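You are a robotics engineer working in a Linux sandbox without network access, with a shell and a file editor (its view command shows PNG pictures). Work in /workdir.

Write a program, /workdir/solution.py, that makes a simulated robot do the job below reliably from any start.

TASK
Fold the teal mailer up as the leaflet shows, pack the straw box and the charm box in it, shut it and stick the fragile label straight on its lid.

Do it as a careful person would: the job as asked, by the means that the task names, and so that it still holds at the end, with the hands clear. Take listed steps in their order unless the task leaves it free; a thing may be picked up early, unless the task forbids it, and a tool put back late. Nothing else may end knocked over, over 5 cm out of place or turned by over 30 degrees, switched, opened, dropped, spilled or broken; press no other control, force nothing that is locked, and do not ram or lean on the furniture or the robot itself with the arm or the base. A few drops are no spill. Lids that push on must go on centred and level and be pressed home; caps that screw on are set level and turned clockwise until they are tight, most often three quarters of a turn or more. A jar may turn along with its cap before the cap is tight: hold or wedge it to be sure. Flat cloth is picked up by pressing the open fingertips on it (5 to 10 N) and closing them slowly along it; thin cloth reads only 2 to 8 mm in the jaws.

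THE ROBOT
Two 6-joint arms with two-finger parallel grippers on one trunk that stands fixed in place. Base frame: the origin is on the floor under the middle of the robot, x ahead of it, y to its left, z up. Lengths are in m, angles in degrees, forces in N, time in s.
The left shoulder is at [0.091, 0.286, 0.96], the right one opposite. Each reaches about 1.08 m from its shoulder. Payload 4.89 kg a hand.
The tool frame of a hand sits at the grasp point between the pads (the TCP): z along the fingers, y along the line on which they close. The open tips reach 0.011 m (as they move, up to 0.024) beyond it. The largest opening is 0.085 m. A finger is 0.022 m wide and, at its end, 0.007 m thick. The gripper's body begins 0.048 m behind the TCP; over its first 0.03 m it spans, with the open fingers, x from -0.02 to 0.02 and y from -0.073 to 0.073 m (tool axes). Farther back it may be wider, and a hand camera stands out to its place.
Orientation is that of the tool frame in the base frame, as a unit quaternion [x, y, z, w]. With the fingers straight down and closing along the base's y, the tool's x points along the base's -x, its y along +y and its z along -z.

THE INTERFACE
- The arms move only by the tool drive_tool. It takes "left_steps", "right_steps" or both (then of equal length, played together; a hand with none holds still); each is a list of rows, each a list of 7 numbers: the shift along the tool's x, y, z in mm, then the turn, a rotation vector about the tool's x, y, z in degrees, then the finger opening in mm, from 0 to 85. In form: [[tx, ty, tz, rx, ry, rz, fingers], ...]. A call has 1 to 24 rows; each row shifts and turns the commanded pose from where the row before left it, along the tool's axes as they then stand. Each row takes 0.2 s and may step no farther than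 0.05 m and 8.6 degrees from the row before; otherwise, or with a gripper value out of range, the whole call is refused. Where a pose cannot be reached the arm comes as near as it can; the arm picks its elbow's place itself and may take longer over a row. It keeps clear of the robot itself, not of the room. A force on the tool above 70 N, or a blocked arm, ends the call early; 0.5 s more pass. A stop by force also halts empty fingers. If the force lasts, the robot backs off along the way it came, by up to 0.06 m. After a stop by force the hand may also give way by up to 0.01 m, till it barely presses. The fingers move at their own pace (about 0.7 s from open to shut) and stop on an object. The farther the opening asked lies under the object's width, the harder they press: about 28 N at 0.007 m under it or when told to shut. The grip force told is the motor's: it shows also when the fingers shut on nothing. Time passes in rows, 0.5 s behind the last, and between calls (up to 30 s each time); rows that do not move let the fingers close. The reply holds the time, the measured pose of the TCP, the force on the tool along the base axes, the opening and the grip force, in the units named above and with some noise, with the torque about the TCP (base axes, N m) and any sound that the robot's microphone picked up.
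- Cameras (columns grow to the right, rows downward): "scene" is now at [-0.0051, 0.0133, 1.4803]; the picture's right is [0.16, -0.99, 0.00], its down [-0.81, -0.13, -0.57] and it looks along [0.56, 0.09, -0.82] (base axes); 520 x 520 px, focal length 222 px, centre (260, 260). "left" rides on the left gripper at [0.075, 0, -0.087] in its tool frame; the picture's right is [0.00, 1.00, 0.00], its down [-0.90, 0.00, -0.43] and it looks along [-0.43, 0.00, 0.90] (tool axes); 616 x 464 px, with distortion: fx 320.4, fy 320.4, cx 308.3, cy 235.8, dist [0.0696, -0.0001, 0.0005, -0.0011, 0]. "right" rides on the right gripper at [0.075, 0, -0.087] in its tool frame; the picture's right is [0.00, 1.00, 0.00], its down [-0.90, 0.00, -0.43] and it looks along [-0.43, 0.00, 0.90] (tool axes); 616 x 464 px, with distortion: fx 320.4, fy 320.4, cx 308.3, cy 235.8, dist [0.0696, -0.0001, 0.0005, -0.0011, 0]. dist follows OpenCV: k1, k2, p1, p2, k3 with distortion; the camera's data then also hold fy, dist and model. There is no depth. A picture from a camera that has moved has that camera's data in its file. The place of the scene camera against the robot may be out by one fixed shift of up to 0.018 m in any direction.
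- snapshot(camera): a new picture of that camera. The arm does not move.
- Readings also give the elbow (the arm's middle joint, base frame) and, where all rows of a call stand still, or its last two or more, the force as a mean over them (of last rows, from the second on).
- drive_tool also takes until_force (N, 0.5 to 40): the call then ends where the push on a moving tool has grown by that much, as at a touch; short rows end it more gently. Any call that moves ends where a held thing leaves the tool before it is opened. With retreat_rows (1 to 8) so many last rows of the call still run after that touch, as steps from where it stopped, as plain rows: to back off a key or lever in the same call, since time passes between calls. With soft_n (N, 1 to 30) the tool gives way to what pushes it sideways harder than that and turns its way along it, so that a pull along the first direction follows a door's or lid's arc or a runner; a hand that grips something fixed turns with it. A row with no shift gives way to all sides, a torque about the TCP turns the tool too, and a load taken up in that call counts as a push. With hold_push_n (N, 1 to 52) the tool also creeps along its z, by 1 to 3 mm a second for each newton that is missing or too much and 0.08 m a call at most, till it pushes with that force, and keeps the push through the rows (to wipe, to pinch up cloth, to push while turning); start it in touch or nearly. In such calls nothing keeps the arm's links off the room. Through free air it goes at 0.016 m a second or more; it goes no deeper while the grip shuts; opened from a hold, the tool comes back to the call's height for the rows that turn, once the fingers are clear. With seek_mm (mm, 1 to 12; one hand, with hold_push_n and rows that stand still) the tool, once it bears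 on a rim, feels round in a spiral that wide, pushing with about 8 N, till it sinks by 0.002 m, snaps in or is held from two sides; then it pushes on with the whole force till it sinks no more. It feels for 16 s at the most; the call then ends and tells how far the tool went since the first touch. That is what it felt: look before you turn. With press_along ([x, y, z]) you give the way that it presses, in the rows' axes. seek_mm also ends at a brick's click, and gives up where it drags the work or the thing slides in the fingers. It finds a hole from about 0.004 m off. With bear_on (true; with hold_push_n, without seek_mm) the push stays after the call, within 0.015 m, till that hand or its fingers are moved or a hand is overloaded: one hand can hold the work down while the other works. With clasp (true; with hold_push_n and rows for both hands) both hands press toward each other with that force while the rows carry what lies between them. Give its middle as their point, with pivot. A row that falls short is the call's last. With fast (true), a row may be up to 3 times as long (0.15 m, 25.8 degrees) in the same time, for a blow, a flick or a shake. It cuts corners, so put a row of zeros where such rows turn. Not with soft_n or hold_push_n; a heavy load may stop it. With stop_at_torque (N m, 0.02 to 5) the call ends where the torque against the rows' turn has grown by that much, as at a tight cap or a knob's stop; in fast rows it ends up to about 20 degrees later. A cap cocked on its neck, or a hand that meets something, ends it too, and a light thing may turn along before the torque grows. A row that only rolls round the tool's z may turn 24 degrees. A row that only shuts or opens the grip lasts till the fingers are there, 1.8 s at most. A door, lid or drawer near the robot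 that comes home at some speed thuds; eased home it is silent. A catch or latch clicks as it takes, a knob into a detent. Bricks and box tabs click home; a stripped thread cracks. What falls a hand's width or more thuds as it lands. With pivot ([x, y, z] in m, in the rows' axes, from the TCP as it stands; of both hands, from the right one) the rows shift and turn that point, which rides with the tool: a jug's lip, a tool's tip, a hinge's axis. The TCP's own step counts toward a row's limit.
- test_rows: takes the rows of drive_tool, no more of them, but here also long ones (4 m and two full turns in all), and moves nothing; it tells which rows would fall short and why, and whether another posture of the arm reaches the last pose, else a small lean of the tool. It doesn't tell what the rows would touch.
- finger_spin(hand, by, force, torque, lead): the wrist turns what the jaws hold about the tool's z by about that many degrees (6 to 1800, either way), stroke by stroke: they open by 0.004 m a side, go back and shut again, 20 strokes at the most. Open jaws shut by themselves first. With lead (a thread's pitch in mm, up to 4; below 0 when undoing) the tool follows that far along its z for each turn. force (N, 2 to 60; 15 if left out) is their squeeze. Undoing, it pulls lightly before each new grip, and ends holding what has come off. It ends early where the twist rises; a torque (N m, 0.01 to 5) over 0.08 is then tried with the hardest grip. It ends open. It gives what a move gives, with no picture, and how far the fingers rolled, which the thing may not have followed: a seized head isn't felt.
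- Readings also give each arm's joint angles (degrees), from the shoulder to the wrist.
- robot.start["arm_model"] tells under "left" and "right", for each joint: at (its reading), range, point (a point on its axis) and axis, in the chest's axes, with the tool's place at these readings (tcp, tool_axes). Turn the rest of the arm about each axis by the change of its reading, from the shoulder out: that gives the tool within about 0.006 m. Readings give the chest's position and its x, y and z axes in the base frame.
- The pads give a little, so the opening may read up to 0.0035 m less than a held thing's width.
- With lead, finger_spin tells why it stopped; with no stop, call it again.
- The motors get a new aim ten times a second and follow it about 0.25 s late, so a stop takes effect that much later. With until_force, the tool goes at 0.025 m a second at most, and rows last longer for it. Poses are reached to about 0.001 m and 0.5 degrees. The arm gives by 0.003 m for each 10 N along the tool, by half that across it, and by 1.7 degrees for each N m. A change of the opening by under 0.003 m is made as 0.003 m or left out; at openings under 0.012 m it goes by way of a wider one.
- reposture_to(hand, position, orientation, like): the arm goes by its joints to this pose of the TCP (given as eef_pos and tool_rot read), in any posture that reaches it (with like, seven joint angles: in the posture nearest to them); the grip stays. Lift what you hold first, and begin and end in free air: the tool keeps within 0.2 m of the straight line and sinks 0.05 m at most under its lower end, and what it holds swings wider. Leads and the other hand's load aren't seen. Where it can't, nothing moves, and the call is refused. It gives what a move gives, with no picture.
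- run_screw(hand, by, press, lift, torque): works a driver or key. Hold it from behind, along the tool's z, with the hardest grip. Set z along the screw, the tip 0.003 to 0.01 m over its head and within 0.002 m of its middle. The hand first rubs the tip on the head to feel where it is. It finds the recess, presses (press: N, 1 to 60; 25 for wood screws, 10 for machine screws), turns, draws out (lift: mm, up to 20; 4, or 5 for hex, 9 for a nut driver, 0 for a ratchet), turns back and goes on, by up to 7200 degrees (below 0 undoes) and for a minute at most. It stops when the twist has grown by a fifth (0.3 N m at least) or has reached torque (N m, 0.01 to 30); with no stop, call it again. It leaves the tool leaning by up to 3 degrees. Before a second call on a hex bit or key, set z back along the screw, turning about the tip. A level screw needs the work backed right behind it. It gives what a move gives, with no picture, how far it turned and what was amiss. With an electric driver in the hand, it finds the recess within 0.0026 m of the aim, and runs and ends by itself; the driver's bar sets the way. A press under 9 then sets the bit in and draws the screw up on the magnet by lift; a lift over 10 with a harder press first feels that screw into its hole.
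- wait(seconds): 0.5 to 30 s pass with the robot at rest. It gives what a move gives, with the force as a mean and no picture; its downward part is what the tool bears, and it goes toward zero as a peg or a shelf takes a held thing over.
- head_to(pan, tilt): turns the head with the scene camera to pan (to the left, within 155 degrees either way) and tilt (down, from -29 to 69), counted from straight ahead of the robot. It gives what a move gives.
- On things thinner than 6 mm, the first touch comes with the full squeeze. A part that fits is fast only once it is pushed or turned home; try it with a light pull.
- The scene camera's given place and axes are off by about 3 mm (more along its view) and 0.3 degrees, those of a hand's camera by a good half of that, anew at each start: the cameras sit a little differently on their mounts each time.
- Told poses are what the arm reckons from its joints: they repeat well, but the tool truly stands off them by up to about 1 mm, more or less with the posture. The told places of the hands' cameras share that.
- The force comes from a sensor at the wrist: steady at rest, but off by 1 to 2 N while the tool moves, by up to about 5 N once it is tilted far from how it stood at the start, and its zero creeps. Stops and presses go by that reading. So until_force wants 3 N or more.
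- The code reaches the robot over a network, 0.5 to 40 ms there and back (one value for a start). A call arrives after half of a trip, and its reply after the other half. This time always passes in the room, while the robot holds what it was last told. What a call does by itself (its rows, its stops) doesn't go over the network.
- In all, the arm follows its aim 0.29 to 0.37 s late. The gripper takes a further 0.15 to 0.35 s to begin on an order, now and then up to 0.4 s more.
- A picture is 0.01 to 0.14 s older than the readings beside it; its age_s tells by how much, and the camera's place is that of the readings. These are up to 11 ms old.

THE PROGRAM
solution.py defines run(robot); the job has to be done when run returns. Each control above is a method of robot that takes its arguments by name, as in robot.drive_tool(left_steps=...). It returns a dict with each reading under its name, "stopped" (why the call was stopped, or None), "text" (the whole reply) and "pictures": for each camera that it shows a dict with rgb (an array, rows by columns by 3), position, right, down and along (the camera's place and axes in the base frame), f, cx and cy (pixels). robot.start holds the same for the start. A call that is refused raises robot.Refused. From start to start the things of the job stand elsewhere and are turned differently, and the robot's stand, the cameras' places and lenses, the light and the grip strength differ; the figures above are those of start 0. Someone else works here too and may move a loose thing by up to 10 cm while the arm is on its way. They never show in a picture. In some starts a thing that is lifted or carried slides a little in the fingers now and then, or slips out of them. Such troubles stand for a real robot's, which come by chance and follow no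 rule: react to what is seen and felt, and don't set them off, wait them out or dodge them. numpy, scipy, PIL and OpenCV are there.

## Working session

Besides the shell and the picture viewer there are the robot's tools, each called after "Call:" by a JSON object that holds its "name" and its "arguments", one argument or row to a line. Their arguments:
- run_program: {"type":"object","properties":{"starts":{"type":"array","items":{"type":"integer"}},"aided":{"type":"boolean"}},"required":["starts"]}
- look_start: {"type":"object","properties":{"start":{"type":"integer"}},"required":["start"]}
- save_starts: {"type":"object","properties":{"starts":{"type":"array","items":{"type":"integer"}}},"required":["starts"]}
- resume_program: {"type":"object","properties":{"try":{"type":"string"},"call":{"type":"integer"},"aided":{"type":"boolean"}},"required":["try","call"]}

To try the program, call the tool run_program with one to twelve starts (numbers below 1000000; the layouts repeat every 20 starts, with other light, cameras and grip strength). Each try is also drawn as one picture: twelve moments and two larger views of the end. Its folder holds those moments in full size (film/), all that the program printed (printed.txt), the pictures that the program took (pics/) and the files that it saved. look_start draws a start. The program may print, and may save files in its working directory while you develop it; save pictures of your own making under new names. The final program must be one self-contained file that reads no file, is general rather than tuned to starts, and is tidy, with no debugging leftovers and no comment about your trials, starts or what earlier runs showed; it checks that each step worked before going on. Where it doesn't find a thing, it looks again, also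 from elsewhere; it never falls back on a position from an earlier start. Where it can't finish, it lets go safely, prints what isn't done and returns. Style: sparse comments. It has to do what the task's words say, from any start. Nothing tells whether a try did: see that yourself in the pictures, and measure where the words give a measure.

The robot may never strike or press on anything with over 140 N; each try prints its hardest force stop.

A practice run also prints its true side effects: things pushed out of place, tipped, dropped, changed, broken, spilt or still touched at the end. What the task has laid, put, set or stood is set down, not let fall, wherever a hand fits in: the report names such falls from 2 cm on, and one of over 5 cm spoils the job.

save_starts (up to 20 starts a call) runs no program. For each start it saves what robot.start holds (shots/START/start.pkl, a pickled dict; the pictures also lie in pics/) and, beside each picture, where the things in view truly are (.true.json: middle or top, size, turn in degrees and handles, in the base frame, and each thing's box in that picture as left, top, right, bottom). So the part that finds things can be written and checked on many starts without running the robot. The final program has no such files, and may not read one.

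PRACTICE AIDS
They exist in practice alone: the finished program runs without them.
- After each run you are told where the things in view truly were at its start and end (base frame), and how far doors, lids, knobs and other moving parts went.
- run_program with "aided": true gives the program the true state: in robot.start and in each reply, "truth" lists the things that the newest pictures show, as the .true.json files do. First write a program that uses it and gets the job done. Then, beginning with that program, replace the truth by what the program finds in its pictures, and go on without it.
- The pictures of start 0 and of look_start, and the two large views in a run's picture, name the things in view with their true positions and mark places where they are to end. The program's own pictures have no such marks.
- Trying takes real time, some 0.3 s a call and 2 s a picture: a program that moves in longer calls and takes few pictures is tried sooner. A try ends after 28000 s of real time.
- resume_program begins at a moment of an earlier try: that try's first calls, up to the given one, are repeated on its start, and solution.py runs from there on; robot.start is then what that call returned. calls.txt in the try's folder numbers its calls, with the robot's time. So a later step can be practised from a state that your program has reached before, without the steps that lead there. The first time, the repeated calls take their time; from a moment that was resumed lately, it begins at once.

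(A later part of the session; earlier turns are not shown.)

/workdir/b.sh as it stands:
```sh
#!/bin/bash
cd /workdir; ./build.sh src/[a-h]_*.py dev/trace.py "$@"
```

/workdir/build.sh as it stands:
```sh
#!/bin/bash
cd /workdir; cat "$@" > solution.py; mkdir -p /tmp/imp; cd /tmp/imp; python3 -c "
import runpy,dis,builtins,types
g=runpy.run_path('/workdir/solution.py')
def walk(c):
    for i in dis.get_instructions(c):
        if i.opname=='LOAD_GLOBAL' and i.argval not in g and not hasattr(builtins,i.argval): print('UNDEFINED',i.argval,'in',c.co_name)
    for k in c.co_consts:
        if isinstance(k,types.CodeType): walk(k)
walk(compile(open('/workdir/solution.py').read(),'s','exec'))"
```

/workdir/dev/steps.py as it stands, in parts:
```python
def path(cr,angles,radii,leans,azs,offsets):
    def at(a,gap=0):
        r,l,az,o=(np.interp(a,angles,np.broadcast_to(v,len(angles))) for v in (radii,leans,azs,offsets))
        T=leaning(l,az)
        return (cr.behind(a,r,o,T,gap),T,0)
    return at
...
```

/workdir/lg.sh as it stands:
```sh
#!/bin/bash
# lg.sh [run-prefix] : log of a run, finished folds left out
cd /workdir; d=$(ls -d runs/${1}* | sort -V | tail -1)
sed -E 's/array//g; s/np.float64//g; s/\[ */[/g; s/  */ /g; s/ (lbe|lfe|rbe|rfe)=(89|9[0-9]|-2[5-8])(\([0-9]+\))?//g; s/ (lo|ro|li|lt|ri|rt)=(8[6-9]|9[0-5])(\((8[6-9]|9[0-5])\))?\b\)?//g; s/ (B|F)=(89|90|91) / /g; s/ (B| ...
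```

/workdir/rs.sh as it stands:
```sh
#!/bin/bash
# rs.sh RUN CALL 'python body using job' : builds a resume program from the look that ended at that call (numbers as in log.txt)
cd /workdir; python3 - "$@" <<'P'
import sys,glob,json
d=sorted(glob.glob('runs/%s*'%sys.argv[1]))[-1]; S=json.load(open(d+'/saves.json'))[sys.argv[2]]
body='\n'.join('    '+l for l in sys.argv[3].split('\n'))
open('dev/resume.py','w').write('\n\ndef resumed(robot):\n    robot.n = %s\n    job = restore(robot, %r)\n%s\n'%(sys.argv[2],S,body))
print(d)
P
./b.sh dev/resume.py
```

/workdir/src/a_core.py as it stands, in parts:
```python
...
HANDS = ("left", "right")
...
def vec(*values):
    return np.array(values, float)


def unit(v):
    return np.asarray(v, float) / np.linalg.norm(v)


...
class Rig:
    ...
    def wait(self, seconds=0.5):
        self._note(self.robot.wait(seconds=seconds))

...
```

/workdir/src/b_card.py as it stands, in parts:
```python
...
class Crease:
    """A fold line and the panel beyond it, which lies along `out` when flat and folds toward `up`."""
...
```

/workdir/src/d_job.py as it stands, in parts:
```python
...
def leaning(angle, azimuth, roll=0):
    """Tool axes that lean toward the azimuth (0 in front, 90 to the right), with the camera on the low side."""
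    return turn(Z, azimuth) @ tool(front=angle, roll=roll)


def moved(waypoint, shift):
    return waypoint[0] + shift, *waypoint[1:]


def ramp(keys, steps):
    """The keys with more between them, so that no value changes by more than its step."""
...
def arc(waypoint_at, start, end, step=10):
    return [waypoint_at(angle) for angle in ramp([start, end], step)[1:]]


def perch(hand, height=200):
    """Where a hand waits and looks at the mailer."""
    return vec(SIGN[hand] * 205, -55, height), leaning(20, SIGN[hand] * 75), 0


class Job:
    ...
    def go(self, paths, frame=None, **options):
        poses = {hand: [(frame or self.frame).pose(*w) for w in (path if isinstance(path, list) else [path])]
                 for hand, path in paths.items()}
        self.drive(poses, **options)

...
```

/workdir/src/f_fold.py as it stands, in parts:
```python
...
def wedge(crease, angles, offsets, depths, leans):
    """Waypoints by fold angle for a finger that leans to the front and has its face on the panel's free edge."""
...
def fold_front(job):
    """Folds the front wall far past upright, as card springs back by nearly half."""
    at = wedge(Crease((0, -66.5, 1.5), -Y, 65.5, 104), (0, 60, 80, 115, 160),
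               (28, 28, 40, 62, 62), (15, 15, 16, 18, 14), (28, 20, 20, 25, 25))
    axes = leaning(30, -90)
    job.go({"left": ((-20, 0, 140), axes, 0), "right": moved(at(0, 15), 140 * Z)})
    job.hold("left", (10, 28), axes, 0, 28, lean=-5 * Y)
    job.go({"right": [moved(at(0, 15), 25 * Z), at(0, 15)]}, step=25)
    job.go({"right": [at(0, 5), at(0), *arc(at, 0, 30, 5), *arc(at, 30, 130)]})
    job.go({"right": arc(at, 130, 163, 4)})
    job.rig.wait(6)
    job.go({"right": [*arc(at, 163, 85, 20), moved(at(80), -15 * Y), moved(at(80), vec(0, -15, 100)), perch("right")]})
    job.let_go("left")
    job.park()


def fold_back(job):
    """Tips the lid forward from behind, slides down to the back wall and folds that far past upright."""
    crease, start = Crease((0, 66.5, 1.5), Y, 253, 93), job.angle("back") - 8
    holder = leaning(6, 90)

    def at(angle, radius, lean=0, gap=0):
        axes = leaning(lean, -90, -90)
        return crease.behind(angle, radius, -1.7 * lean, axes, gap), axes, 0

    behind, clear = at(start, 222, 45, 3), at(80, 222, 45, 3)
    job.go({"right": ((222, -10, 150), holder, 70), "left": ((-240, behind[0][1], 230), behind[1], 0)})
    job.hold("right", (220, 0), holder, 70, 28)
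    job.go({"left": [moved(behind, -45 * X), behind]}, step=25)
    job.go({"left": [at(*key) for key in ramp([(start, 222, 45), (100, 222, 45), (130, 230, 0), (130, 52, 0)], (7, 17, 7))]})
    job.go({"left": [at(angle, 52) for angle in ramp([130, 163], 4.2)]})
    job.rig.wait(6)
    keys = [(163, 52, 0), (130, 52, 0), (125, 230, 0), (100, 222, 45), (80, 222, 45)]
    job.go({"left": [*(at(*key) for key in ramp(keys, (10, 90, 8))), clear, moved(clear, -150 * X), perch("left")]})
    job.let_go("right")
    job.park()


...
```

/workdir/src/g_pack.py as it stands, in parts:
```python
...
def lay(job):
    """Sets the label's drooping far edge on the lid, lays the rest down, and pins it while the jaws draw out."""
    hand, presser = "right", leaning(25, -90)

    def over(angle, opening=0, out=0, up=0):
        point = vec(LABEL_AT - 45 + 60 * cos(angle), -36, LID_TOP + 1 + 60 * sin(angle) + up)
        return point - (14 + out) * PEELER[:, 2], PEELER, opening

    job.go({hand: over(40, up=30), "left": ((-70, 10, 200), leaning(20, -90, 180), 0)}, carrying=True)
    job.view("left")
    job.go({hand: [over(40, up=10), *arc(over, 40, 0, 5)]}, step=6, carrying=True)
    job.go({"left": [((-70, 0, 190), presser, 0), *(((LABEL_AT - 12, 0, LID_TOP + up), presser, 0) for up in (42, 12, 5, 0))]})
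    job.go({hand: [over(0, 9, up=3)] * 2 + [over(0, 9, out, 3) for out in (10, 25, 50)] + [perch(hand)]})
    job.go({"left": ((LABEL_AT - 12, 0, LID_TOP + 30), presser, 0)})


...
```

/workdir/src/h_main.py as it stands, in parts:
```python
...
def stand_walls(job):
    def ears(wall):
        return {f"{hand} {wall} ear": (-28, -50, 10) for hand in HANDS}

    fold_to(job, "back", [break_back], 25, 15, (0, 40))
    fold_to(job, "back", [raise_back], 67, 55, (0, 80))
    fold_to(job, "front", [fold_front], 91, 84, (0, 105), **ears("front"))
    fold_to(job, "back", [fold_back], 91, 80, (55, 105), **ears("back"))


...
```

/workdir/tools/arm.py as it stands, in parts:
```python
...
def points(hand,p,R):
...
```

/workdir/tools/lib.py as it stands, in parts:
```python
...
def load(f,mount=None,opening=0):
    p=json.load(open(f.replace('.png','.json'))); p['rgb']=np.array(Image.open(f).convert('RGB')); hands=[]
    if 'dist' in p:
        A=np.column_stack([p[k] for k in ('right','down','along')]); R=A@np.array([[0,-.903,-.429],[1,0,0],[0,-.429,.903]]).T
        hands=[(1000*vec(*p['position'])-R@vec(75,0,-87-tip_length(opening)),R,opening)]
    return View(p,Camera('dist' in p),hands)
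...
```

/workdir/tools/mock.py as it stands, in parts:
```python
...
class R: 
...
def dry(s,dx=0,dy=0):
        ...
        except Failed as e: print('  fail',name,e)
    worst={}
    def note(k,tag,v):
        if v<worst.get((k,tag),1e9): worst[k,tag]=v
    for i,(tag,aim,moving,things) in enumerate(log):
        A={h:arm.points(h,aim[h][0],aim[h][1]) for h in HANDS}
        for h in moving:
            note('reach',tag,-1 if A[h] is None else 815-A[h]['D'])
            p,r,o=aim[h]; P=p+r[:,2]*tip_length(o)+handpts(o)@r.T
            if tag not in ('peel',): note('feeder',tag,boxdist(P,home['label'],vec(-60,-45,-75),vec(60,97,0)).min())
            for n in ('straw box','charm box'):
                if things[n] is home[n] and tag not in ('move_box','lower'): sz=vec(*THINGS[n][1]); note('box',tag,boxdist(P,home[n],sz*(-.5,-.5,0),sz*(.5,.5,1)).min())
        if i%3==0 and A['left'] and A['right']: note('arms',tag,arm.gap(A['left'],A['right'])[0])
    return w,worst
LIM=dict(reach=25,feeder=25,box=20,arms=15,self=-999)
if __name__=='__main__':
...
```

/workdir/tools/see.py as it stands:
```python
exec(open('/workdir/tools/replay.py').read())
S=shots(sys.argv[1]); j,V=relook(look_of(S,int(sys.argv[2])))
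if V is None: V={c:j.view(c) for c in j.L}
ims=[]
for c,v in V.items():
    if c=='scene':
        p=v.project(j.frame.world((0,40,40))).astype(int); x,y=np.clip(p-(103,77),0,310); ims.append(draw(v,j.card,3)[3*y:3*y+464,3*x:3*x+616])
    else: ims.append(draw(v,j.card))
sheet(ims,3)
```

Call:
{"name": "run_program", "arguments": {
  "starts": [0,17,11,18],
  "aided": true
}}

```text
start 0: the program ran to its end; ended at 183 s after 112 calls; force stops 0; side effects: none; picture: runs/067_start0/film.png
truly, at the start (base frame, m): teal mailer middle [0.733, 0.076, 0.741], turned -67.0 degrees; straw box middle [0.725, 0.464, 0.749], turned -110.0 degrees; teal mailer inside top [0.737, 0.077, 0.743], turned -67.0 degrees; charm box middle [0.823, 0.427, 0.75], turned -103.0 degrees; fragile label middle [0.782, -0.246, 0.815], turned -106.0 degrees; teal mailer right front ear middle [0.695, -0.087, 0.741], turned to -0.0 degrees (shut 90.0, open 0.0); teal mailer left inner wall middle [0.651, 0.271, 0.741], turned to 0.0 degrees (shut 90.0, open 0.0); teal mailer front wall middle [0.642, 0.037, 0.741], turned to 0.0 degrees (shut 90.0, open 0.0); teal mailer left wall top middle [0.665, 0.239, 0.741], turned to 0.0 degrees (shut 90.0, open 0.0); teal mailer left outer wall middle [0.679, 0.206, 0.741], turned to 0.0 degrees (shut 90.0, open 0.0); teal mailer left back ear middle [0.771, 0.238, 0.741], turned to 0.0 degrees (shut 90.0, open 0.0); teal mailer right outer wall middle [0.787, -0.055, 0.741], turned to 0.0 degrees (shut 90.0, open 0.0); teal mailer right wall top middle [0.801, -0.088, 0.741], turned to 0.0 degrees (shut 90.0, open 0.0); label feeder middle [0.819, -0.257, 0.777], turned -106.0 degrees; teal mailer right inner wall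 middle [0.815, -0.12, 0.741], turned to 0.0 degrees (shut 90.0, open 0.0); teal mailer left front ear middle [0.591, 0.162, 0.741], turned to -0.0 degrees (shut 90.0, open 0.0)
truly, at the end (base frame, m): teal mailer middle [0.668, 0.121, 0.741], turned -88.0 degrees; straw box middle [0.725, 0.464, 0.749], turned -110.0 degrees; teal mailer inside top [0.672, 0.121, 0.743], turned -88.0 degrees; charm box middle [0.823, 0.427, 0.75], turned -103.0 degrees; fragile label middle [0.782, -0.246, 0.815], turned -106.0 degrees; teal mailer right front ear middle [0.592, -0.014, 0.772], turned to -22.4 degrees (shut 90.0, open 0.0); teal mailer left front ear middle [0.585, 0.252, 0.772], turned to -22.4 degrees (shut 90.0, open 0.0); teal mailer right lid wing middle [0.791, 0.003, 0.861], turned to 0.1 degrees (shut 90.0, open 0.0); teal mailer left lid wing middle [0.785, 0.246, 0.861], turned to 0.1 degrees (shut 90.0, open 0.0); teal mailer right inner wall middle [0.673, -0.091, 0.742], turned to -0.1 degrees (shut 90.0, open 0.0); teal mailer left inner wall middle [0.662, 0.333, 0.742], turned to -0.1 degrees (shut 90.0, open 0.0); teal mailer right wall top middle [0.672, -0.056, 0.742], turned to -0.1 degrees (shut 90.0, open 0.0); teal mailer left wall top middle [0.663, 0.298, 0.742], turned to -0.1 degrees (shut 90.0, open 0.0); teal mailer right outer wall middle [0.671, -0.02, 0.742], turned to 0.6 degrees (shut 90.0, open 0.0); teal mailer left outer wall middle [0.664, 0.262, 0.742], turned to 0.4 degrees (shut 90.0, open 0.0); teal mailer right back ear middle [0.751, -0.012, 0.77], turned to 0.0 degrees (shut 90.0, open 0.0)
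truly, parts that move: teal mailer right front ear turns from 90 (shut) to 0 (open) degrees: -0 at the start, -46.3 to -0 on the way, -22.4 at the end; teal mailer left inner wall turns from 90 (shut) to 0 (open) degrees: 0 at the start, -0.1 to 0 on the way, -0.1 at the end; teal mailer front wall turns from 90 (shut) to 0 (open) degrees: 0 at the start, 0 to 151.5 on the way, 88.6 at the end; teal mailer left wall top turns from 90 (shut) to 0 (open) degrees: 0 at the start, -0.1 to 0 on the way, -0.1 at the end; teal mailer left outer wall turns from 90 (shut) to 0 (open) degrees: 0 at the start, 0 to 1.8 on the way, 0.4 at the end; teal mailer left back ear turns from 90 (shut) to 0 (open) degrees: 0 at the start, 0 to 0 on the way, 0 at the end; teal mailer right outer wall turns from 90 (shut) to 0 (open) degrees: 0 at the start, 0 to 2 on the way, 0.6 at the end; teal mailer right wall top turns from 90 (shut) to 0 (open) degrees: 0 at the start, -0.1 to 0 on the way, -0.1 at the end
Stopped: the back is not folded (a pose is out of reach). Not done: front and back wall, ears, side walls, packing, wings and tuck flap, shutting, label.

start 17: the program ran to its end; ended at 215 s after 128 calls; force stops 1, the hardest at 70 N; side effects: none; picture: runs/067_start17/film.png
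truly, at the start (base frame, m): teal mailer middle [0.769, -0.003, 0.741], turned -23.0 degrees; straw box middle [0.727, 0.433, 0.749], turned -87.0 degrees; teal mailer inside top [0.771, 0.0, 0.743], turned -23.0 degrees; charm box middle [0.849, 0.391, 0.75], turned -115.0 degrees; fragile label middle [0.756, -0.328, 0.815], turned -83.0 degrees; teal mailer left lid wing middle [0.736, 0.226, 0.741], turned to 0.0 degrees (shut 90.0, open 0.0); teal mailer left front ear middle [0.607, -0.04, 0.741], turned to -0.0 degrees (shut 90.0, open 0.0); teal mailer left back ear middle [0.684, 0.14, 0.741], turned to 0.0 degrees (shut 90.0, open 0.0); teal mailer left inner wall middle [0.574, 0.08, 0.741], turned to -0.0 degrees (shut 90.0, open 0.0); teal mailer front wall middle [0.73, -0.094, 0.741], turned to 0.0 degrees (shut 90.0, open 0.0); teal mailer left wall top middle [0.607, 0.067, 0.741], turned to 0.0 degrees (shut 90.0, open 0.0); teal mailer left outer wall middle [0.64, 0.052, 0.741], turned to -0.0 degrees (shut 90.0, open 0.0); label feeder middle [0.793, -0.324, 0.777], turned -83.0 degrees; teal mailer lid middle [0.847, 0.177, 0.741], turned to 0.0 degrees (shut 90.0, open 0.0); teal mailer right front ear middle [0.855, -0.146, 0.741], turned to -0.0 degrees (shut 90.0, open 0.0); teal mailer tuck flap middle [0.884, 0.264, 0.741], turned to -0.0 degrees (shut 90.0, open 0.0)
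truly, at the end (base frame, m): teal mailer middle [0.685, 0.055, 0.741], turned -84.0 degrees; straw box middle [0.727, 0.433, 0.749], turned -87.0 degrees; teal mailer inside top [0.689, 0.056, 0.743], turned -84.0 degrees; charm box middle [0.849, 0.391, 0.75], turned -115.0 degrees; fragile label middle [0.756, -0.328, 0.815], turned -83.0 degrees; teal mailer left front ear middle [0.59, 0.177, 0.773], turned to -34.3 degrees (shut 90.0, open 0.0); teal mailer right front ear middle [0.615, -0.081, 0.773], turned to -34.3 degrees (shut 90.0, open 0.0); teal mailer right lid wing middle [0.818, -0.054, 0.861], turned to 0.1 degrees (shut 90.0, open 0.0); teal mailer left lid wing middle [0.795, 0.188, 0.86], turned to -0.1 degrees (shut 90.0, open 0.0); teal mailer right inner wall middle [0.705, -0.156, 0.742], turned to -0.1 degrees (shut 90.0, open 0.0); teal mailer left inner wall middle [0.664, 0.267, 0.742], turned to -0.1 degrees (shut 90.0, open 0.0); teal mailer left wall top middle [0.668, 0.232, 0.742], turned to -0.1 degrees (shut 90.0, open 0.0); teal mailer right wall top middle [0.702, -0.121, 0.742], turned to -0.1 degrees (shut 90.0, open 0.0); teal mailer left outer wall middle [0.671, 0.196, 0.742], turned to 0.1 degrees (shut 90.0, open 0.0); teal mailer right outer wall middle [0.698, -0.085, 0.742], turned to 0.1 degrees (shut 90.0, open 0.0); teal mailer right back ear middle [0.777, -0.071, 0.77], turned to 0.0 degrees (shut 90.0, open 0.0)
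truly, parts that move: teal mailer left lid wing turns from 90 (shut) to 0 (open) degrees: 0 at the start, -0.1 to 0.1 on the way, -0.1 at the end; teal mailer left front ear turns from 90 (shut) to 0 (open) degrees: -0 at the start, -63.8 to -0 on the way, -34.3 at the end; teal mailer left back ear turns from 90 (shut) to 0 (open) degrees: 0 at the start, 0 to 0 on the way, 0 at the end; teal mailer left inner wall turns from 90 (shut) to 0 (open) degrees: -0 at the start, -0.1 to -0 on the way, -0.1 at the end; teal mailer front wall turns from 90 (shut) to 0 (open) degrees: 0 at the start, 0 to 156.7 on the way, 92.2 at the end; teal mailer left wall top turns from 90 (shut) to 0 (open) degrees: 0 at the start, -0.1 to 0 on the way, -0.1 at the end; teal mailer left outer wall turns from 90 (shut) to 0 (open) degrees: -0 at the start, -0 to 2.2 on the way, 0.1 at the end; teal mailer lid turns from 90 (shut) to 0 (open) degrees: 0 at the start, -2.1 to 8.3 on the way, 0.6 at the end
Stopped: the back is not folded (a pose is out of reach). Not done: front and back wall, ears, side walls, packing, wings and tuck flap, shutting, label.

start 11: the program ran to its end; ended at 209 s after 126 calls; force stops 0; side effects: none; picture: runs/067_start11/film.png
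truly, at the start (base frame, m): teal mailer middle [0.559, -0.088, 0.741], turned -92.0 degrees; straw box middle [0.583, 0.241, 0.749], turned -104.0 degrees; teal mailer inside top [0.563, -0.089, 0.743], turned -92.0 degrees; charm box middle [0.674, 0.22, 0.75], turned -96.0 degrees; fragile label middle [0.596, -0.451, 0.815], turned -75.0 degrees; label feeder middle [0.632, -0.441, 0.777], turned -75.0 degrees; teal mailer right inner wall middle [0.55, -0.3, 0.741], turned to 0.0 degrees (shut 90.0, open 0.0); teal mailer right wall top middle [0.551, -0.265, 0.741], turned to 0.0 degrees (shut 90.0, open 0.0); teal mailer right back ear middle [0.651, -0.227, 0.741], turned to 0.0 degrees (shut 90.0, open 0.0); teal mailer right outer wall middle [0.553, -0.229, 0.741], turned to 0.0 degrees (shut 90.0, open 0.0); teal mailer left inner wall middle [0.567, 0.124, 0.741], turned to 0.0 degrees (shut 90.0, open 0.0); teal mailer left wall top middle [0.566, 0.088, 0.741], turned to 0.0 degrees (shut 90.0, open 0.0); teal mailer left outer wall middle [0.564, 0.052, 0.741], turned to 0.0 degrees (shut 90.0, open 0.0); teal mailer right lid wing middle [0.751, -0.218, 0.741], turned to 0.0 degrees (shut 90.0, open 0.0); teal mailer left front ear middle [0.466, 0.05, 0.741], turned to -0.0 degrees (shut 90.0, open 0.0); teal mailer right front ear middle [0.455, -0.219, 0.741], turned to -0.0 degrees (shut 90.0, open 0.0)
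truly, at the end (base frame, m): teal mailer middle [0.518, -0.103, 0.741], turned -96.0 degrees; straw box middle [0.583, 0.241, 0.749], turned -104.0 degrees; teal mailer inside top [0.522, -0.104, 0.743], turned -96.0 degrees; charm box middle [0.674, 0.22, 0.75], turned -96.0 degrees; fragile label middle [0.596, -0.451, 0.815], turned -75.0 degrees; teal mailer left front ear middle [0.451, 0.036, 0.773], turned to -27.0 degrees (shut 90.0, open 0.0); teal mailer right front ear middle [0.425, -0.226, 0.773], turned to -27.0 degrees (shut 90.0, open 0.0); teal mailer left lid wing middle [0.647, 0.006, 0.862], turned to 0.1 degrees (shut 90.0, open 0.0); teal mailer right lid wing middle [0.624, -0.235, 0.862], turned to 0.1 degrees (shut 90.0, open 0.0); teal mailer left inner wall middle [0.539, 0.108, 0.742], turned to -0.1 degrees (shut 90.0, open 0.0); teal mailer right inner wall middle [0.497, -0.314, 0.742], turned to -0.0 degrees (shut 90.0, open 0.0); teal mailer left wall top middle [0.535, 0.073, 0.742], turned to -0.1 degrees (shut 90.0, open 0.0); teal mailer right wall top middle [0.501, -0.279, 0.742], turned to 0.0 degrees (shut 90.0, open 0.0); teal mailer left outer wall middle [0.532, 0.037, 0.742], turned to 0.1 degrees (shut 90.0, open 0.0); teal mailer right outer wall middle [0.504, -0.244, 0.742], turned to 0.0 degrees (shut 90.0, open 0.0); teal mailer left back ear middle [0.61, 0.023, 0.77], turned to 0.0 degrees (shut 90.0, open 0.0)
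truly, parts that move: teal mailer right inner wall turns from 90 (shut) to 0 (open) degrees: 0 at the start, 0 to 0 on the way, -0 at the end; teal mailer right wall top turns from 90 (shut) to 0 (open) degrees: 0 at the start, 0 to 0 on the way, 0 at the end; teal mailer right back ear turns from 90 (shut) to 0 (open) degrees: 0 at the start, 0 to 0 on the way, 0 at the end; teal mailer right outer wall turns from 90 (shut) to 0 (open) degrees: 0 at the start, 0 to 2.3 on the way, 0 at the end; teal mailer left inner wall turns from 90 (shut) to 0 (open) degrees: 0 at the start, -0.1 to 0 on the way, -0.1 at the end; teal mailer left wall top turns from 90 (shut) to 0 (open) degrees: 0 at the start, -0.1 to 0 on the way, -0.1 at the end; teal mailer left outer wall turns from 90 (shut) to 0 (open) degrees: 0 at the start, 0 to 2.2 on the way, 0.1 at the end; teal mailer right lid wing turns from 90 (shut) to 0 (open) degrees: 0 at the start, 0 to 0.1 on the way, 0.1 at the end
Stopped: the back is not folded (a pose is out of reach). Not done: front and back wall, ears, side walls, packing, wings and tuck flap, shutting, label.

start 18: the program ran to its end; ended at 186 s after 111 calls; force stops 0; side effects: none; picture: runs/067_start18/film.png
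truly, at the start (base frame, m): teal mailer middle [0.67, -0.127, 0.741], turned -109.0 degrees; straw box middle [0.665, 0.253, 0.749], turned -73.0 degrees; teal mailer inside top [0.673, -0.128, 0.743], turned -109.0 degrees; charm box middle [0.771, 0.263, 0.75], turned -84.0 degrees; fragile label middle [0.726, -0.495, 0.815], turned -64.0 degrees; label feeder middle [0.76, -0.478, 0.777], turned -64.0 degrees; teal mailer right inner wall middle [0.6, -0.327, 0.741], turned to 0.0 degrees (shut 90.0, open 0.0); teal mailer right wall top middle [0.612, -0.294, 0.741], turned to 0.0 degrees (shut 90.0, open 0.0); teal mailer right back ear middle [0.718, -0.286, 0.741], turned to 0.0 degrees (shut 90.0, open 0.0); teal mailer right outer wall middle [0.624, -0.26, 0.741], turned to 0.0 degrees (shut 90.0, open 0.0); teal mailer left inner wall middle [0.739, 0.074, 0.741], turned to 0.0 degrees (shut 90.0, open 0.0); teal mailer right lid wing middle [0.817, -0.306, 0.741], turned to 0.0 degrees (shut 90.0, open 0.0); teal mailer left wall top middle [0.727, 0.04, 0.741], turned to 0.0 degrees (shut 90.0, open 0.0); teal mailer left front ear middle [0.621, 0.033, 0.741], turned to -0.0 degrees (shut 90.0, open 0.0); teal mailer right front ear middle [0.533, -0.223, 0.741], turned to -0.0 degrees (shut 90.0, open 0.0); teal t-shirt middle [0.903, 0.439, 0.772], its own corners (two of the hem, then the upper outer ends) [[0.824, 0.435, 0.741], [0.896, 0.443, 0.741], [0.952, 0.341, 0.741], [0.848, 0.516, 0.741]], the middle of its top edge [0.987, 0.416, 0.745], 20% lying open
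truly, at the end (base frame, m): teal mailer middle [0.627, -0.093, 0.741], turned -92.0 degrees; straw box middle [0.665, 0.253, 0.749], turned -73.0 degrees; teal mailer inside top [0.631, -0.094, 0.743], turned -92.0 degrees; charm box middle [0.771, 0.263, 0.75], turned -84.0 degrees; fragile label middle [0.726, -0.495, 0.815], turned -64.0 degrees; teal mailer right front ear middle [0.54, -0.221, 0.773], turned to -30.4 degrees (shut 90.0, open 0.0); teal mailer left front ear middle [0.552, 0.041, 0.773], turned to -30.4 degrees (shut 90.0, open 0.0); teal mailer right lid wing middle [0.739, -0.22, 0.863], turned to 0.1 degrees (shut 90.0, open 0.0); teal mailer left lid wing middle [0.75, 0.023, 0.863], turned to 0.1 degrees (shut 90.0, open 0.0); teal mailer right inner wall middle [0.618, -0.305, 0.742], turned to -0.0 degrees (shut 90.0, open 0.0); teal mailer left inner wall middle [0.636, 0.119, 0.742], turned to -0.0 degrees (shut 90.0, open 0.0); teal mailer right wall top middle [0.62, -0.27, 0.742], turned to 0.0 degrees (shut 90.0, open 0.0); teal mailer left wall top middle [0.635, 0.083, 0.742], turned to -0.0 degrees (shut 90.0, open 0.0); teal mailer right outer wall middle [0.621, -0.234, 0.742], turned to 0.1 degrees (shut 90.0, open 0.0); teal mailer left outer wall middle [0.633, 0.047, 0.742], turned to 0.1 degrees (shut 90.0, open 0.0); teal mailer right back ear middle [0.7, -0.232, 0.77], turned to 0.0 degrees (shut 90.0, open 0.0)
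truly, parts that move: teal mailer right inner wall turns from 90 (shut) to 0 (open) degrees: 0 at the start, 0 to 0 on the way, -0 at the end; teal mailer right wall top turns from 90 (shut) to 0 (open) degrees: 0 at the start, 0 to 0 on the way, 0 at the end; teal mailer right back ear turns from 90 (shut) to 0 (open) degrees: 0 at the start, 0 to 0 on the way, 0 at the end; teal mailer right outer wall turns from 90 (shut) to 0 (open) degrees: 0 at the start, 0 to 1.9 on the way, 0.1 at the end; teal mailer left inner wall turns from 90 (shut) to 0 (open) degrees: 0 at the start, 0 to 0 on the way, -0 at the end; teal mailer right lid wing turns from 90 (shut) to 0 (open) degrees: 0 at the start, 0 to 0.1 on the way, 0.1 at the end; teal mailer left wall top turns from 90 (shut) to 0 (open) degrees: 0 at the start, 0 to 0 on the way, -0 at the end; teal mailer left front ear turns from 90 (shut) to 0 (open) degrees: -0 at the start, -57.8 to 0.1 on the way, -30.4 at the end
Stopped: the back is not folded (a pose is out of reach). Not done: front and back wall, ears, side walls, packing, wings and tuck flap, shutting, label.
```

```bash
cd /workdir; ./lg.sh 067_start11 | grep -A8 "fold_back" | head -14 | cut -c1-230; ./lg.sh 067_start17 | grep -B3 -A3 "limit at" | head -12| cut -c1-200;  ./lg.sh 067_start0 | grep -E "fold_front|>>" | cut -c1-200
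```

```text
#88 fold_back:916 STOPPED | l[-234 176 227][-2 1 1] w0 r[220 -13 154][1 0 0] w71 | [-1 -1 1]
#88 TROUBLE Failed('a pose is out of reach') ['fold_back', 'go', 'drive']
 >> 89 left hand out of reach, approached as far as the arm can: row 2 (row 2: joint 6 at its end (1 is at the shoulder); short by 0.008 m and 1.0 degrees)
#89 withdraw:680 STOPPED | l[-244 176 241][-2 1 0] w0 r[220 -14 154][1 0 0] w71 | [-1 -1 1]
#90 withdraw:681 | l[-244 176 241][-2 1 0] w0 r[220 -14 154][1 0 1] w71 | [-1 -1 1]
#91 withdraw:679 | l[-244 176 241][-2 1 0] w0 r[220 -14 157][0 -1 0] w78 | [-1 -1 1]
#92 withdraw:680 | l[-244 176 241][-2 1 0] w0 r[227 -13 206][0 0 0] w78 | [-1 -1 1]
#93 withdraw:681 | l[-244 176 241][-2 1 0] w0 r[227 -14 206][0 0 0] w78 | [-1 -1 1]
#94 withdraw:683 | l[-205 -55 200][-1 1 1] w0 r[227 -14 206][0 0 0] w78 | [-1 -1 1]
#95 withdraw:683 | l[-204 -55 200][-1 1 1] w0 r[205 -55 201][1 0 0] w0 | [-1 -1 1]
--
#99 fold_back:916 STOPPED | l[-235 176 227][-2 1 1] w0 r[220 -13 154][1 0 1] w71 | [-1 -1 1]
#99 TROUBLE Failed('a pose is out of reach') ['fold_back', 'go', 'drive']
 >> 100 left hand out of reach, approached as far as the arm can: row 2 (row 2: joint 6 at its end (1 is at the shoulder); short by 0.008 m and 1.0 degrees)
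#63 hold:655 | l[11 28 8][-1 2 24] w0 r[29 -149 122][-2 0 0] w0 | [0 0 1] B=67
#64 fold_front:897 | l[11 28 8][0 1 25] w0 r[28 -149 -19][-2 0 -1] w0 | [0 0 1] B=67
#65 fold_front:898 | l[11 28 8][0 3 25] w0 r[62 -48 36][-3 -4 1] w0 | [0 0 1] B=67 F=127
 >> 66 stopped in row 8 (left hand): the force on the tool passed its limit at 70 N (the readings are from after the stop); the commanded pose is now the measured one
#66 fold_front:899 STOPPED | l[10 29 8][-1 0 3] w0 r[62 -36 29][-1 -1 5] w0 | [0 4 1] 1 t0 B=66 F=139 lfe=-10 rfe=-10
#66 TROUBLE Failed('stopped in row 8 (left hand): the force on the tool passed its limit at 70 N (the readings are from after the stop); the commanded pose is now the measured one') ['fold_front', 'go
#67 withdraw:680 | l[10 30 8][0 2 3] w0 r[62 -56 72][-1 0 -1] w0 | [0 11 1] 3 t0 B=65 F=74 lfe=-4 rfe=-4
#68 withdraw:681 | l[10 30 8][0 1 4] w0 r[62 -56 200][-1 1 0] w0 | [0 10 1] 3 t0 B=65 F=73 lfe=-4 rfe=-4
#69 withdraw:675 | l[10 28 148][0 1 0] w0 r[62 -56 200][-1 1 -1] w0 | [0 10 1] 3 t0 B=65 F=73 lfe=-4 rfe=-4
#60 fold_front:895 | l[-20 0 140][0 2 2] w0 r[28 -148 122][1 1 0] w0 | [0 0 1] B=67
#64 fold_front:897 | l[11 28 7][0 2 28] w0 r[28 -149 -18][1 0 0] w0 | [0 0 1] B=66
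#65 fold_front:898 | l[11 28 7][0 3 27] w0 r[62 -48 37][-1 -4 1] w0 | [0 0 1] B=66 F=126
#66 fold_front:899 | l[11 29 7][-1 7 26] w0 r[62 -32 24][4 -12 13] w0 | [1 2 1] B=66 F=148 lfe=-29 rfe=-29
#68 fold_front:901 | l[11 29 7][-1 5 27] w0 r[205 -55 201][-2 0 -1] w0 | [1 2 1] 1 t0 B=66 lfe=-22 rfe=-22
 >> 74 left hand out of reach, approached as far as the arm can: row 12 (row 12: joint 6 at its end (1 is at the shoulder); short by 0.018 m and 7.0 degrees)
 >> 75 left hand out of reach, approached as far as the arm can: row 3 (row 3: joint 6 at its end (1 is at the shoulder); short by 0.014 m and 1.0 degrees)
 >> 85 left hand out of reach, approached as far as the arm can: row 12 (row 12: joint 6 at its end (1 is at the shoulder); short by 0.018 m and 7.0 degrees)
 >> 86 left hand out of reach, approached as far as the arm can: row 3 (row 3: joint 6 at its end (1 is at the shoulder); short by 0.014 m and 1.0 degrees)
 >> 96 left hand out of reach, approached as far as the arm can: row 12 (row 12: joint 6 at its end (1 is at the shoulder); short by 0.018 m and 7.0 degrees)
 >> 97 left hand out of reach, approached as far as the arm can: row 3 (row 3: joint 6 at its end (1 is at the shoulder); short by 0.014 m and 1.0 degrees)
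```

```bash
cd /workdir && python3 - <<'E'
exec(open('/workdir/tools/lib.py').read())
sys.path.insert(0,'tools'); import arm
for s in (0,5):
  d=pickle.load(open(f'shots/{s}/start.pkl','rb'))
  for h in HANDS:
    if s==0: print(h,[(j['range']) for j in d['arm_model'][h]['joints']] if 'joints' in d['arm_model'][h] else d['arm_model'][h].keys())
    R=Rotation.from_quat(d[h+'_tool_rot']).as_matrix(); A=arm.points(h,1000*vec(*d[h+'_eef_pos']),R); k=unit(A['w']-A['w2'])
    print(d[h+'_joint angles'] if h+'_joint angles' in d else [x for x in d if 'joint' in x], np.degrees(np.arctan2(k@R[:,1],-k@R[:,0])))
E
```

```text
left dict_keys(['at', 'range', 'point', 'axis', 'slides', 'tcp', 'tool_axes'])
[-13.1, 9.9, 0.0, 89.6, 99.5, 90.0, -13.2] 13.005673031384795
right dict_keys(['at', 'range', 'point', 'axis', 'slides', 'tcp', 'tool_axes'])
[16.7, 8.5, 0.0, 94.1, 102.6, 90.0, 16.7] 16.81891157897759
[-11.6, 3.4, 0.0, 96.0, 99.4, 90.0, -11.5] 11.387657809721967
[19.9, 11.6, 0.0, 89.3, 101.0, 90.0, 19.8] 19.852013180226024
```

```bash
cd /workdir && python3 - <<'E'
import pickle
d=pickle.load(open('shots/0/start.pkl','rb'))
for h in ('left','right'): print(d['arm_model'][h]['range'])
p='src/f_fold.py'; s=open(p).read()
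s=s.replace("axes = leaning(lean, -90, -90)","axes = leaning(lean, -90, 2 * lean - 90)").replace("(130, 52, 0)], (7, 17, 7))","(130, 52, 0)], (7, 17, 4))").replace("ramp(keys, (10, 90, 8))","ramp(keys, (10, 90, 4))")
open(p,'w').write(s)
E
```

```text
[[-170.0, 170.0], [-95.0, 112.0], [0.0, 0.0], [2.0, 164.0], [-66.0, 273.0], [-170.0, 170.0], [-175.0, 175.0]]
[[-170.0, 170.0], [-95.0, 112.0], [0.0, 0.0], [2.0, 164.0], [-66.0, 273.0], [-170.0, 170.0], [-175.0, 175.0]]
```

```bash
cd /workdir && python3 - <<'E'
p='tools/mock.py'; s=open(p).read()
s=s.replace("            p,r,o=aim[h];","            if A[h]: k=unit(A[h]['w']-A[h]['w2']); note('roll',tag,175-abs(np.degrees(np.arctan2(k@aim[h][1][:,1],-k@aim[h][1][:,0]))))\n            p,r,o=aim[h];").replace("self=-999","roll=10")
open(p,'w').write(s)
p='src/f_fold.py'; s=open(p).read()
s=s.replace('''    """Folds the front wall far past upright, as card springs back by nearly half."""
    at = wedge(Crease((0, -66.5, 1.5), -Y, 65.5, 104), (0, 60, 80, 115, 160),
               (28, 28, 40, 62, 62), (15, 15, 16, 18, 14), (28, 20, 20, 25, 25))''','''    """Folds the front wall till its ears meet the side walls, as card springs back by nearly half."""
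    at = wedge(Crease((0, -66.5, 1.5), -Y, 65.5, 104), (0, 60, 80, 115), (28, 28, 40, 62), (15, 15, 16, 18), (28, 20, 20, 25))''')
s=s.replace('''    job.go({"right": arc(at, 130, 163, 4)})
    job.rig.wait(6)
    job.go({"right": [*arc(at, 163, 85, 20), moved(at(80), -15 * Y), moved(at(80), vec(0, -15, 100)), perch("right")]})''','''    job.go({"right": arc(at, 130, 145, 3)})
    job.rig.wait(6)
    job.go({"right": [*arc(at, 145, 70, 19), moved(at(68), -15 * Y), moved(at(68), vec(0, -15, 100)), perch("right")]})''')
open(p,'w').write(s)
p='src/h_main.py'; s=open(p).read()
s=s.replace('''    def ears(wall):
        return {f"{hand} {wall} ear": (-28, -50, 10) for hand in HANDS}
''','''    def ears(wall, likely):
        return {f"{hand} {wall} ear": (likely, -50, 10) for hand in HANDS}
''').replace('''[fold_front], 91, 84, (0, 105), **ears("front"))''','''[fold_front], 80, 73, (0, 105), **ears("front", -3))''').replace('**ears("back"))','**ears("back", -28))')
open(p,'w').write(s)
E
python3 tools/mock.py; ./lg.sh 067_start17 | grep LOOK | head -5 | cut -c1-60;  ./rs.sh 067_start17 59 'def ears(wall, likely): return {f"{hand} {wall} ear": (likely, -50, 10) for hand in HANDS}
fold_to(job, "front", [fold_front], 80, 73, (0, 105), **ears("front", -3))
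fold_to(job, "back", [fold_back], 91, 80, (55, 105), **ears("back", -28))
for _, stage in STAGES[3:]: stage(job)'
```

```text
0 [675. 117.] roll fold_back 9; feeder pry 24; roll lay -2
1 [525.  71.] roll lay -4
2 [675.  60.] roll lay -4
3 [525. -49.] feeder fold_ear 24; feeder pry 18
4 [575. -39.] 
5 [625.  44.] roll lay -2
6 [475.  16.] roll lay -4
7 [625. -42.] roll lay -2
8 [625.  32.] 
9 [625.   0.] 
10 [525.  58.] feeder pry 12; roll lay -3
11 [525. -88.] feeder fold_back 23; feeder pry 24; feeder roll_side 25; roll lay -2
12 [575. -52.] 
13 [575. -36.] roll lay -1
14 [625. -99.] feeder pry 16
15 [625.  19.] roll lay -2
16 [625. -66.] feeder pry 25
17 [675.  53.] feeder fold_back 25; roll lay -4
18 [625. -97.] reach peel 21
19 [575.   1.] roll lay -5
#9 LOOK slide:786 moved [1.9 0.7] -0.3 err [-2 2 0] sup ['16
#19 LOOK bring_to_edge:1352 moved [-4.9 -1.8] 2.7 err [-1 0 
#49 LOOK fold_to:1347 moved [0. 0.2] 0.1 err [0 -1 1] sup ['
#59 LOOK fold_to:1347 moved [0.8 0.5] -0.7 err [0 -1 1] sup 
#75 LOOK fold_to:1347 moved [0.8 10. ] 3.4 err [0 0 1] sup [
runs/067_start17
```

```bash
cd /workdir && sed -i 's/leaning(20, -90, 180)/leaning(20, -90, 160)/' src/g_pack.py && ./b.sh dev/resume.py
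```

```text
(no output)
```

Call:
{"name": "resume_program", "arguments": {
  "try": "067_start17",
  "call": 59,
  "aided": true
}}

```text
start 17: the program ran to its end; ended at 221 s after 66 calls; force stops 0; side effects: none; picture: runs/068_start17/film.png
truly, at the start (base frame, m): teal mailer middle [0.769, -0.003, 0.741], turned -23.0 degrees; straw box middle [0.727, 0.433, 0.749], turned -87.0 degrees; teal mailer inside top [0.771, 0.0, 0.743], turned -23.0 degrees; charm box middle [0.849, 0.391, 0.75], turned -115.0 degrees; fragile label middle [0.756, -0.328, 0.815], turned -83.0 degrees; teal mailer left lid wing middle [0.736, 0.226, 0.741], turned to 0.0 degrees (shut 90.0, open 0.0); teal mailer left front ear middle [0.607, -0.04, 0.741], turned to -0.0 degrees (shut 90.0, open 0.0); teal mailer left back ear middle [0.684, 0.14, 0.741], turned to 0.0 degrees (shut 90.0, open 0.0); teal mailer left inner wall middle [0.574, 0.08, 0.741], turned to -0.0 degrees (shut 90.0, open 0.0); teal mailer front wall middle [0.73, -0.094, 0.741], turned to 0.0 degrees (shut 90.0, open 0.0); teal mailer left wall top middle [0.607, 0.067, 0.741], turned to 0.0 degrees (shut 90.0, open 0.0); teal mailer left outer wall middle [0.64, 0.052, 0.741], turned to -0.0 degrees (shut 90.0, open 0.0); label feeder middle [0.793, -0.324, 0.777], turned -83.0 degrees; teal mailer lid middle [0.847, 0.177, 0.741], turned to 0.0 degrees (shut 90.0, open 0.0); teal mailer right front ear middle [0.855, -0.146, 0.741], turned to -0.0 degrees (shut 90.0, open 0.0); teal mailer tuck flap middle [0.884, 0.264, 0.741], turned to -0.0 degrees (shut 90.0, open 0.0)
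truly, at the end (base frame, m): teal mailer middle [0.667, 0.057, 0.741], turned -87.0 degrees; straw box middle [0.727, 0.433, 0.749], turned -87.0 degrees; teal mailer inside top [0.671, 0.057, 0.743], turned -87.0 degrees; fragile label middle [0.756, -0.328, 0.815], turned -83.0 degrees; teal mailer left lid wing middle [0.722, 0.182, 0.873], turned to -0.1 degrees (shut 90.0, open 0.0); teal mailer right lid wing middle [0.736, -0.061, 0.873], turned to 0.1 degrees (shut 90.0, open 0.0); teal mailer left front ear middle [0.579, 0.186, 0.77], turned to -0.6 degrees (shut 90.0, open 0.0); teal mailer right front ear middle [0.596, -0.083, 0.77], turned to -0.6 degrees (shut 90.0, open 0.0); teal mailer left inner wall middle [0.654, 0.268, 0.742], turned to -0.0 degrees (shut 90.0, open 0.0); teal mailer right inner wall middle [0.68, -0.155, 0.742], turned to 0.2 degrees (shut 90.0, open 0.0); teal mailer left wall top middle [0.656, 0.233, 0.742], turned to 0.0 degrees (shut 90.0, open 0.0); teal mailer right wall top middle [0.678, -0.12, 0.742], turned to -0.3 degrees (shut 90.0, open 0.0); teal mailer left outer wall middle [0.659, 0.197, 0.742], turned to 0.0 degrees (shut 90.0, open 0.0); teal mailer right outer wall middle [0.676, -0.084, 0.742], turned to 0.0 degrees (shut 90.0, open 0.0); teal mailer tuck flap middle [0.725, 0.06, 0.965], turned to 1.0 degrees (shut 90.0, open 0.0); teal mailer left back ear middle [0.741, 0.192, 0.773], turned to -31.9 degrees (shut 90.0, open 0.0)
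truly, parts that move: teal mailer left lid wing turns from 90 (shut) to 0 (open) degrees: 0 at the start, -0.1 to 0.1 on the way, -0.1 at the end; teal mailer left front ear turns from 90 (shut) to 0 (open) degrees: -0 at the start, -10.1 to -0 on the way, -0.6 at the end; teal mailer left back ear turns from 90 (shut) to 0 (open) degrees: 0 at the start, -66 to 0 on the way, -31.9 at the end; teal mailer left inner wall turns from 90 (shut) to 0 (open) degrees: -0 at the start, -0 to -0 on the way, -0 at the end; teal mailer front wall turns from 90 (shut) to 0 (open) degrees: 0 at the start, 0 to 139.8 on the way, 65.3 at the end; teal mailer left wall top turns from 90 (shut) to 0 (open) degrees: 0 at the start, 0 to 0 on the way, 0 at the end; teal mailer left outer wall turns from 90 (shut) to 0 (open) degrees: -0 at the start, -0 to 2.2 on the way, 0 at the end; teal mailer lid turns from 90 (shut) to 0 (open) degrees: 0 at the start, -3.5 to 8.3 on the way, 1.1 at the end
FAILED the right front ear is not folded (the wall is not in the jaws) at call 125
```

```bash
cd /workdir && ./lg.sh 068 | cut -c1-180 | head -42
```

```text
#60 fold_front:894 | l[-19 -1 139][0 1 1] w0 r[29 -149 122][-2 0 0] w0 | [0 -1 1] B=67
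#61 hold:648 | l[11 27 13][0 1 1] w0 r[29 -148 121][-2 0 0] w0 | [0 -1 1] B=67
#62 hold:653 | l[11 27 8][-5 -5 22] w0 r[29 -148 121][-1 0 -1] w0 | [0 0 1] B=67
#63 hold:655 | l[11 27 8][-1 1 24] w0 r[29 -148 121][-1 0 0] w0 | [0 0 1] B=67
#64 fold_front:896 | l[11 27 8][0 2 24] w0 r[28 -148 -19][-2 0 0] w0 | [0 0 1] B=67
#65 fold_front:897 | l[11 28 8][-1 2 24] w0 r[61 -48 36][-3 -3 2] w0 | [0 0 1] B=67 F=127
#66 fold_front:898 | l[11 28 8][-1 3 24] w0 r[61 -41 29][-2 -8 5] w0 | [0 0 1] B=67 F=139 lfe=-8 rfe=-8
#67 wait | l[11 28 8][0 3 24] w0 r[61 -41 28][-2 -7 4] w0 | [0 0 1] B=67 F=140 lfe=-10 rfe=-10
#68 fold_front:900 | l[11 28 8][0 2 24] w0 r[205 -55 200][0 0 0] w0 | [0 0 1] B=67 F=82
#69 let_go:668 | l[10 27 148][0 1 0] w0 r[205 -54 200][0 0 0] w0 | [0 0 1] B=66 F=82
#70 park:614 | l[-205 -55 200][0 1 0] w0 r[205 -54 200][0 0 -1] w0 | [0 0 1] 
#73 LOOK fold_to:1346 moved [0.5 -2.5] 0.4 err [0 2 1] sup ['280/286', '143/171', '153/180'] 2.6s | B=66 F=105(82) lbe=-2(0)
#74 fold_back:915 | l[-239 206 230][0 1 1] w0 r[222 -9 150][1 0 0] w70 | [0 2 1] F=82
#75 hold:648 | l[-239 206 229][0 2 1] w0 r[220 1 8][0 0 0] w70 | [0 2 1] B=66 F=82
#76 hold:653 | l[-239 205 230][0 1 1] w0 r[220 1 3][4 -3 24] w74 | [0 2 2] B=66 F=82
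#77 hold:655 | l[-239 205 230][0 2 1] w0 r[220 1 3][0 -2 25] w73 | [0 2 2] B=66 F=82
#78 fold_back:917 | l[-76 205 176][0 1 1] w0 r[220 1 3][0 -2 25] w73 | [0 2 2] 
#80 fold_back:918 | l[0 40 47][0 1 1] w0 r[220 1 3][0 -2 24] w73 | [0 4 2] -1 t0 B=133 F=82
#81 fold_back:919 | l[0 25 38][-1 14 29] w0 r[220 1 3][0 -3 25] w73 | [-1 -2 1] 1 t0 B=146 F=82 lbe=-16 rbe=-16
#82 wait | l[0 18 25][0 1 9] w0 r[220 1 3][0 -3 25] w73 | [-1 -2 1] 1 t0 B=159 F=75 lbe=-66 L=-4 rbe=-66
#84 fold_back:922 | l[-205 -54 199][0 0 0] w0 r[220 1 3][0 -3 25] w73 | [-1 -1 2] 1 t0 rbe=-32
#85 let_go:668 | l[-205 -54 199][0 1 0] w0 r[220 1 143][0 0 -1] w75 | [-1 -1 1] 1 t0 rbe=-32
#86 park:614 | l[-205 -55 199][0 1 0] w0 r[205 -54 200][0 0 0] w0 | [-1 -1 1] 1 t0 
#89 LOOK fold_to:1346 moved [-0.6 -1. ] 0.6 err [0 0 1] sup ['281/292', '89/171', '90/182'] 2.2s | B=96 F=103 lbe=-31 rbe=-32
#90 pinch:660 | l[-45 -59 46][0 0 1] w36 r[205 -55 200][0 0 0] w0 | [0 -1 1] B=92 F=68 lbe=-32
#91 pinch:661 | l[-45 -59 36][0 1 2] w36 r[205 -55 200][0 0 0] w0 | [0 -2 1] B=92 F=66 lbe=-32
#92 pinch:663 | l[-46 -59 31][0 0 1] w0 r[205 -55 200][0 0 0] w0 | [0 -2 1] B=92 F=66 lbe=-32
#92 TROUBLE Failed('the wall is not in the jaws') ['fold_ear', 'hold_front', 'pinch']
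#93 withdraw:680 | l[-45 -59 31][1 1 1] w0 r[222 -60 246][0 0 -1] w0 | [0 -2 1] B=92 F=66 lbe=-32
#94 withdraw:681 | l[-45 -59 32][1 1 1] w0 r[222 -60 246][0 0 -1] w0 | [0 -2 1] B=92 F=66 lbe=-32
#95 withdraw:675 | l[-45 -58 155][1 1 0] w36 r[222 -60 246][0 0 -1] w0 | [0 -2 1] B=92 F=66 lbe=-32
#96 withdraw:681 | l[-45 -59 201][0 1 0] w36 r[222 -60 246][0 0 -1] w0 | [0 -2 1] B=92 F=66 lbe=-32
#97 withdraw:683 | l[-205 -54 199][0 1 0] w0 r[222 -60 246][0 0 0] w0 | [0 -2 1] lbe=-32
#98 withdraw:683 | l[-205 -55 199][0 0 0] w0 r[205 -54 200][0 0 0] w0 | [0 -2 1] lbe=-32
#101 LOOK fold_to:1346 moved [-0.3 -2. ] 0.4 err [0 0 1] sup ['280/293', '87/171', '85/167'] 2.3s | B=94 F=103 lbe=-32 lw=-2(-0) L=-2(1) rbe=-31 rfe=-20(-1)
#102 pinch:660 | l[-44 -59 46][0 1 1] w36 r[205 -54 200][0 0 0] w0 | [0 0 1] B=92 F=66 lbe=-32
#103 pinch:661 | l[-44 -58 36][0 1 1] w36 r[205 -54 200][0 0 0] w0 | [0 -1 1] F=65 lbe=-32
#104 pinch:663 | l[-45 -59 31][1 0 1] w0 r[205 -54 200][0 0 0] w0 | [-1 -1 1] F=65 lbe=-32
#104 TROUBLE Failed('the wall is not in the jaws') ['fold_ear', 'hold_front', 'pinch']
#105 withdraw:680 | l[-45 -59 31][1 1 1] w0 r[222 -59 247][0 0 0] w0 | [-1 -1 1] F=65 lbe=-32
#106 withdraw:681 | l[-45 -59 31][1 1 1] w0 r[221 -59 247][0 0 0] w0 | [-1 -1 1] F=65 lbe=-32
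#107 withdraw:675 | l[-45 -59 155][0 1 0] w36 r[221 -59 247][0 0 0] w0 | [-1 -1 1] F=65 lbe=-32
```

```bash
cd /workdir && python3 tools/see.py 068 73
```

```text
73 [-0.5  2.3  1. ] -0.1 ['280/286', '143/171', '153/180'] 2.6s F=105.2(81.8) T=0.1(1.4) lw=-1.1(-0.1) lfe=0.5(-0.6) lbe=-1.6(0.0)
```

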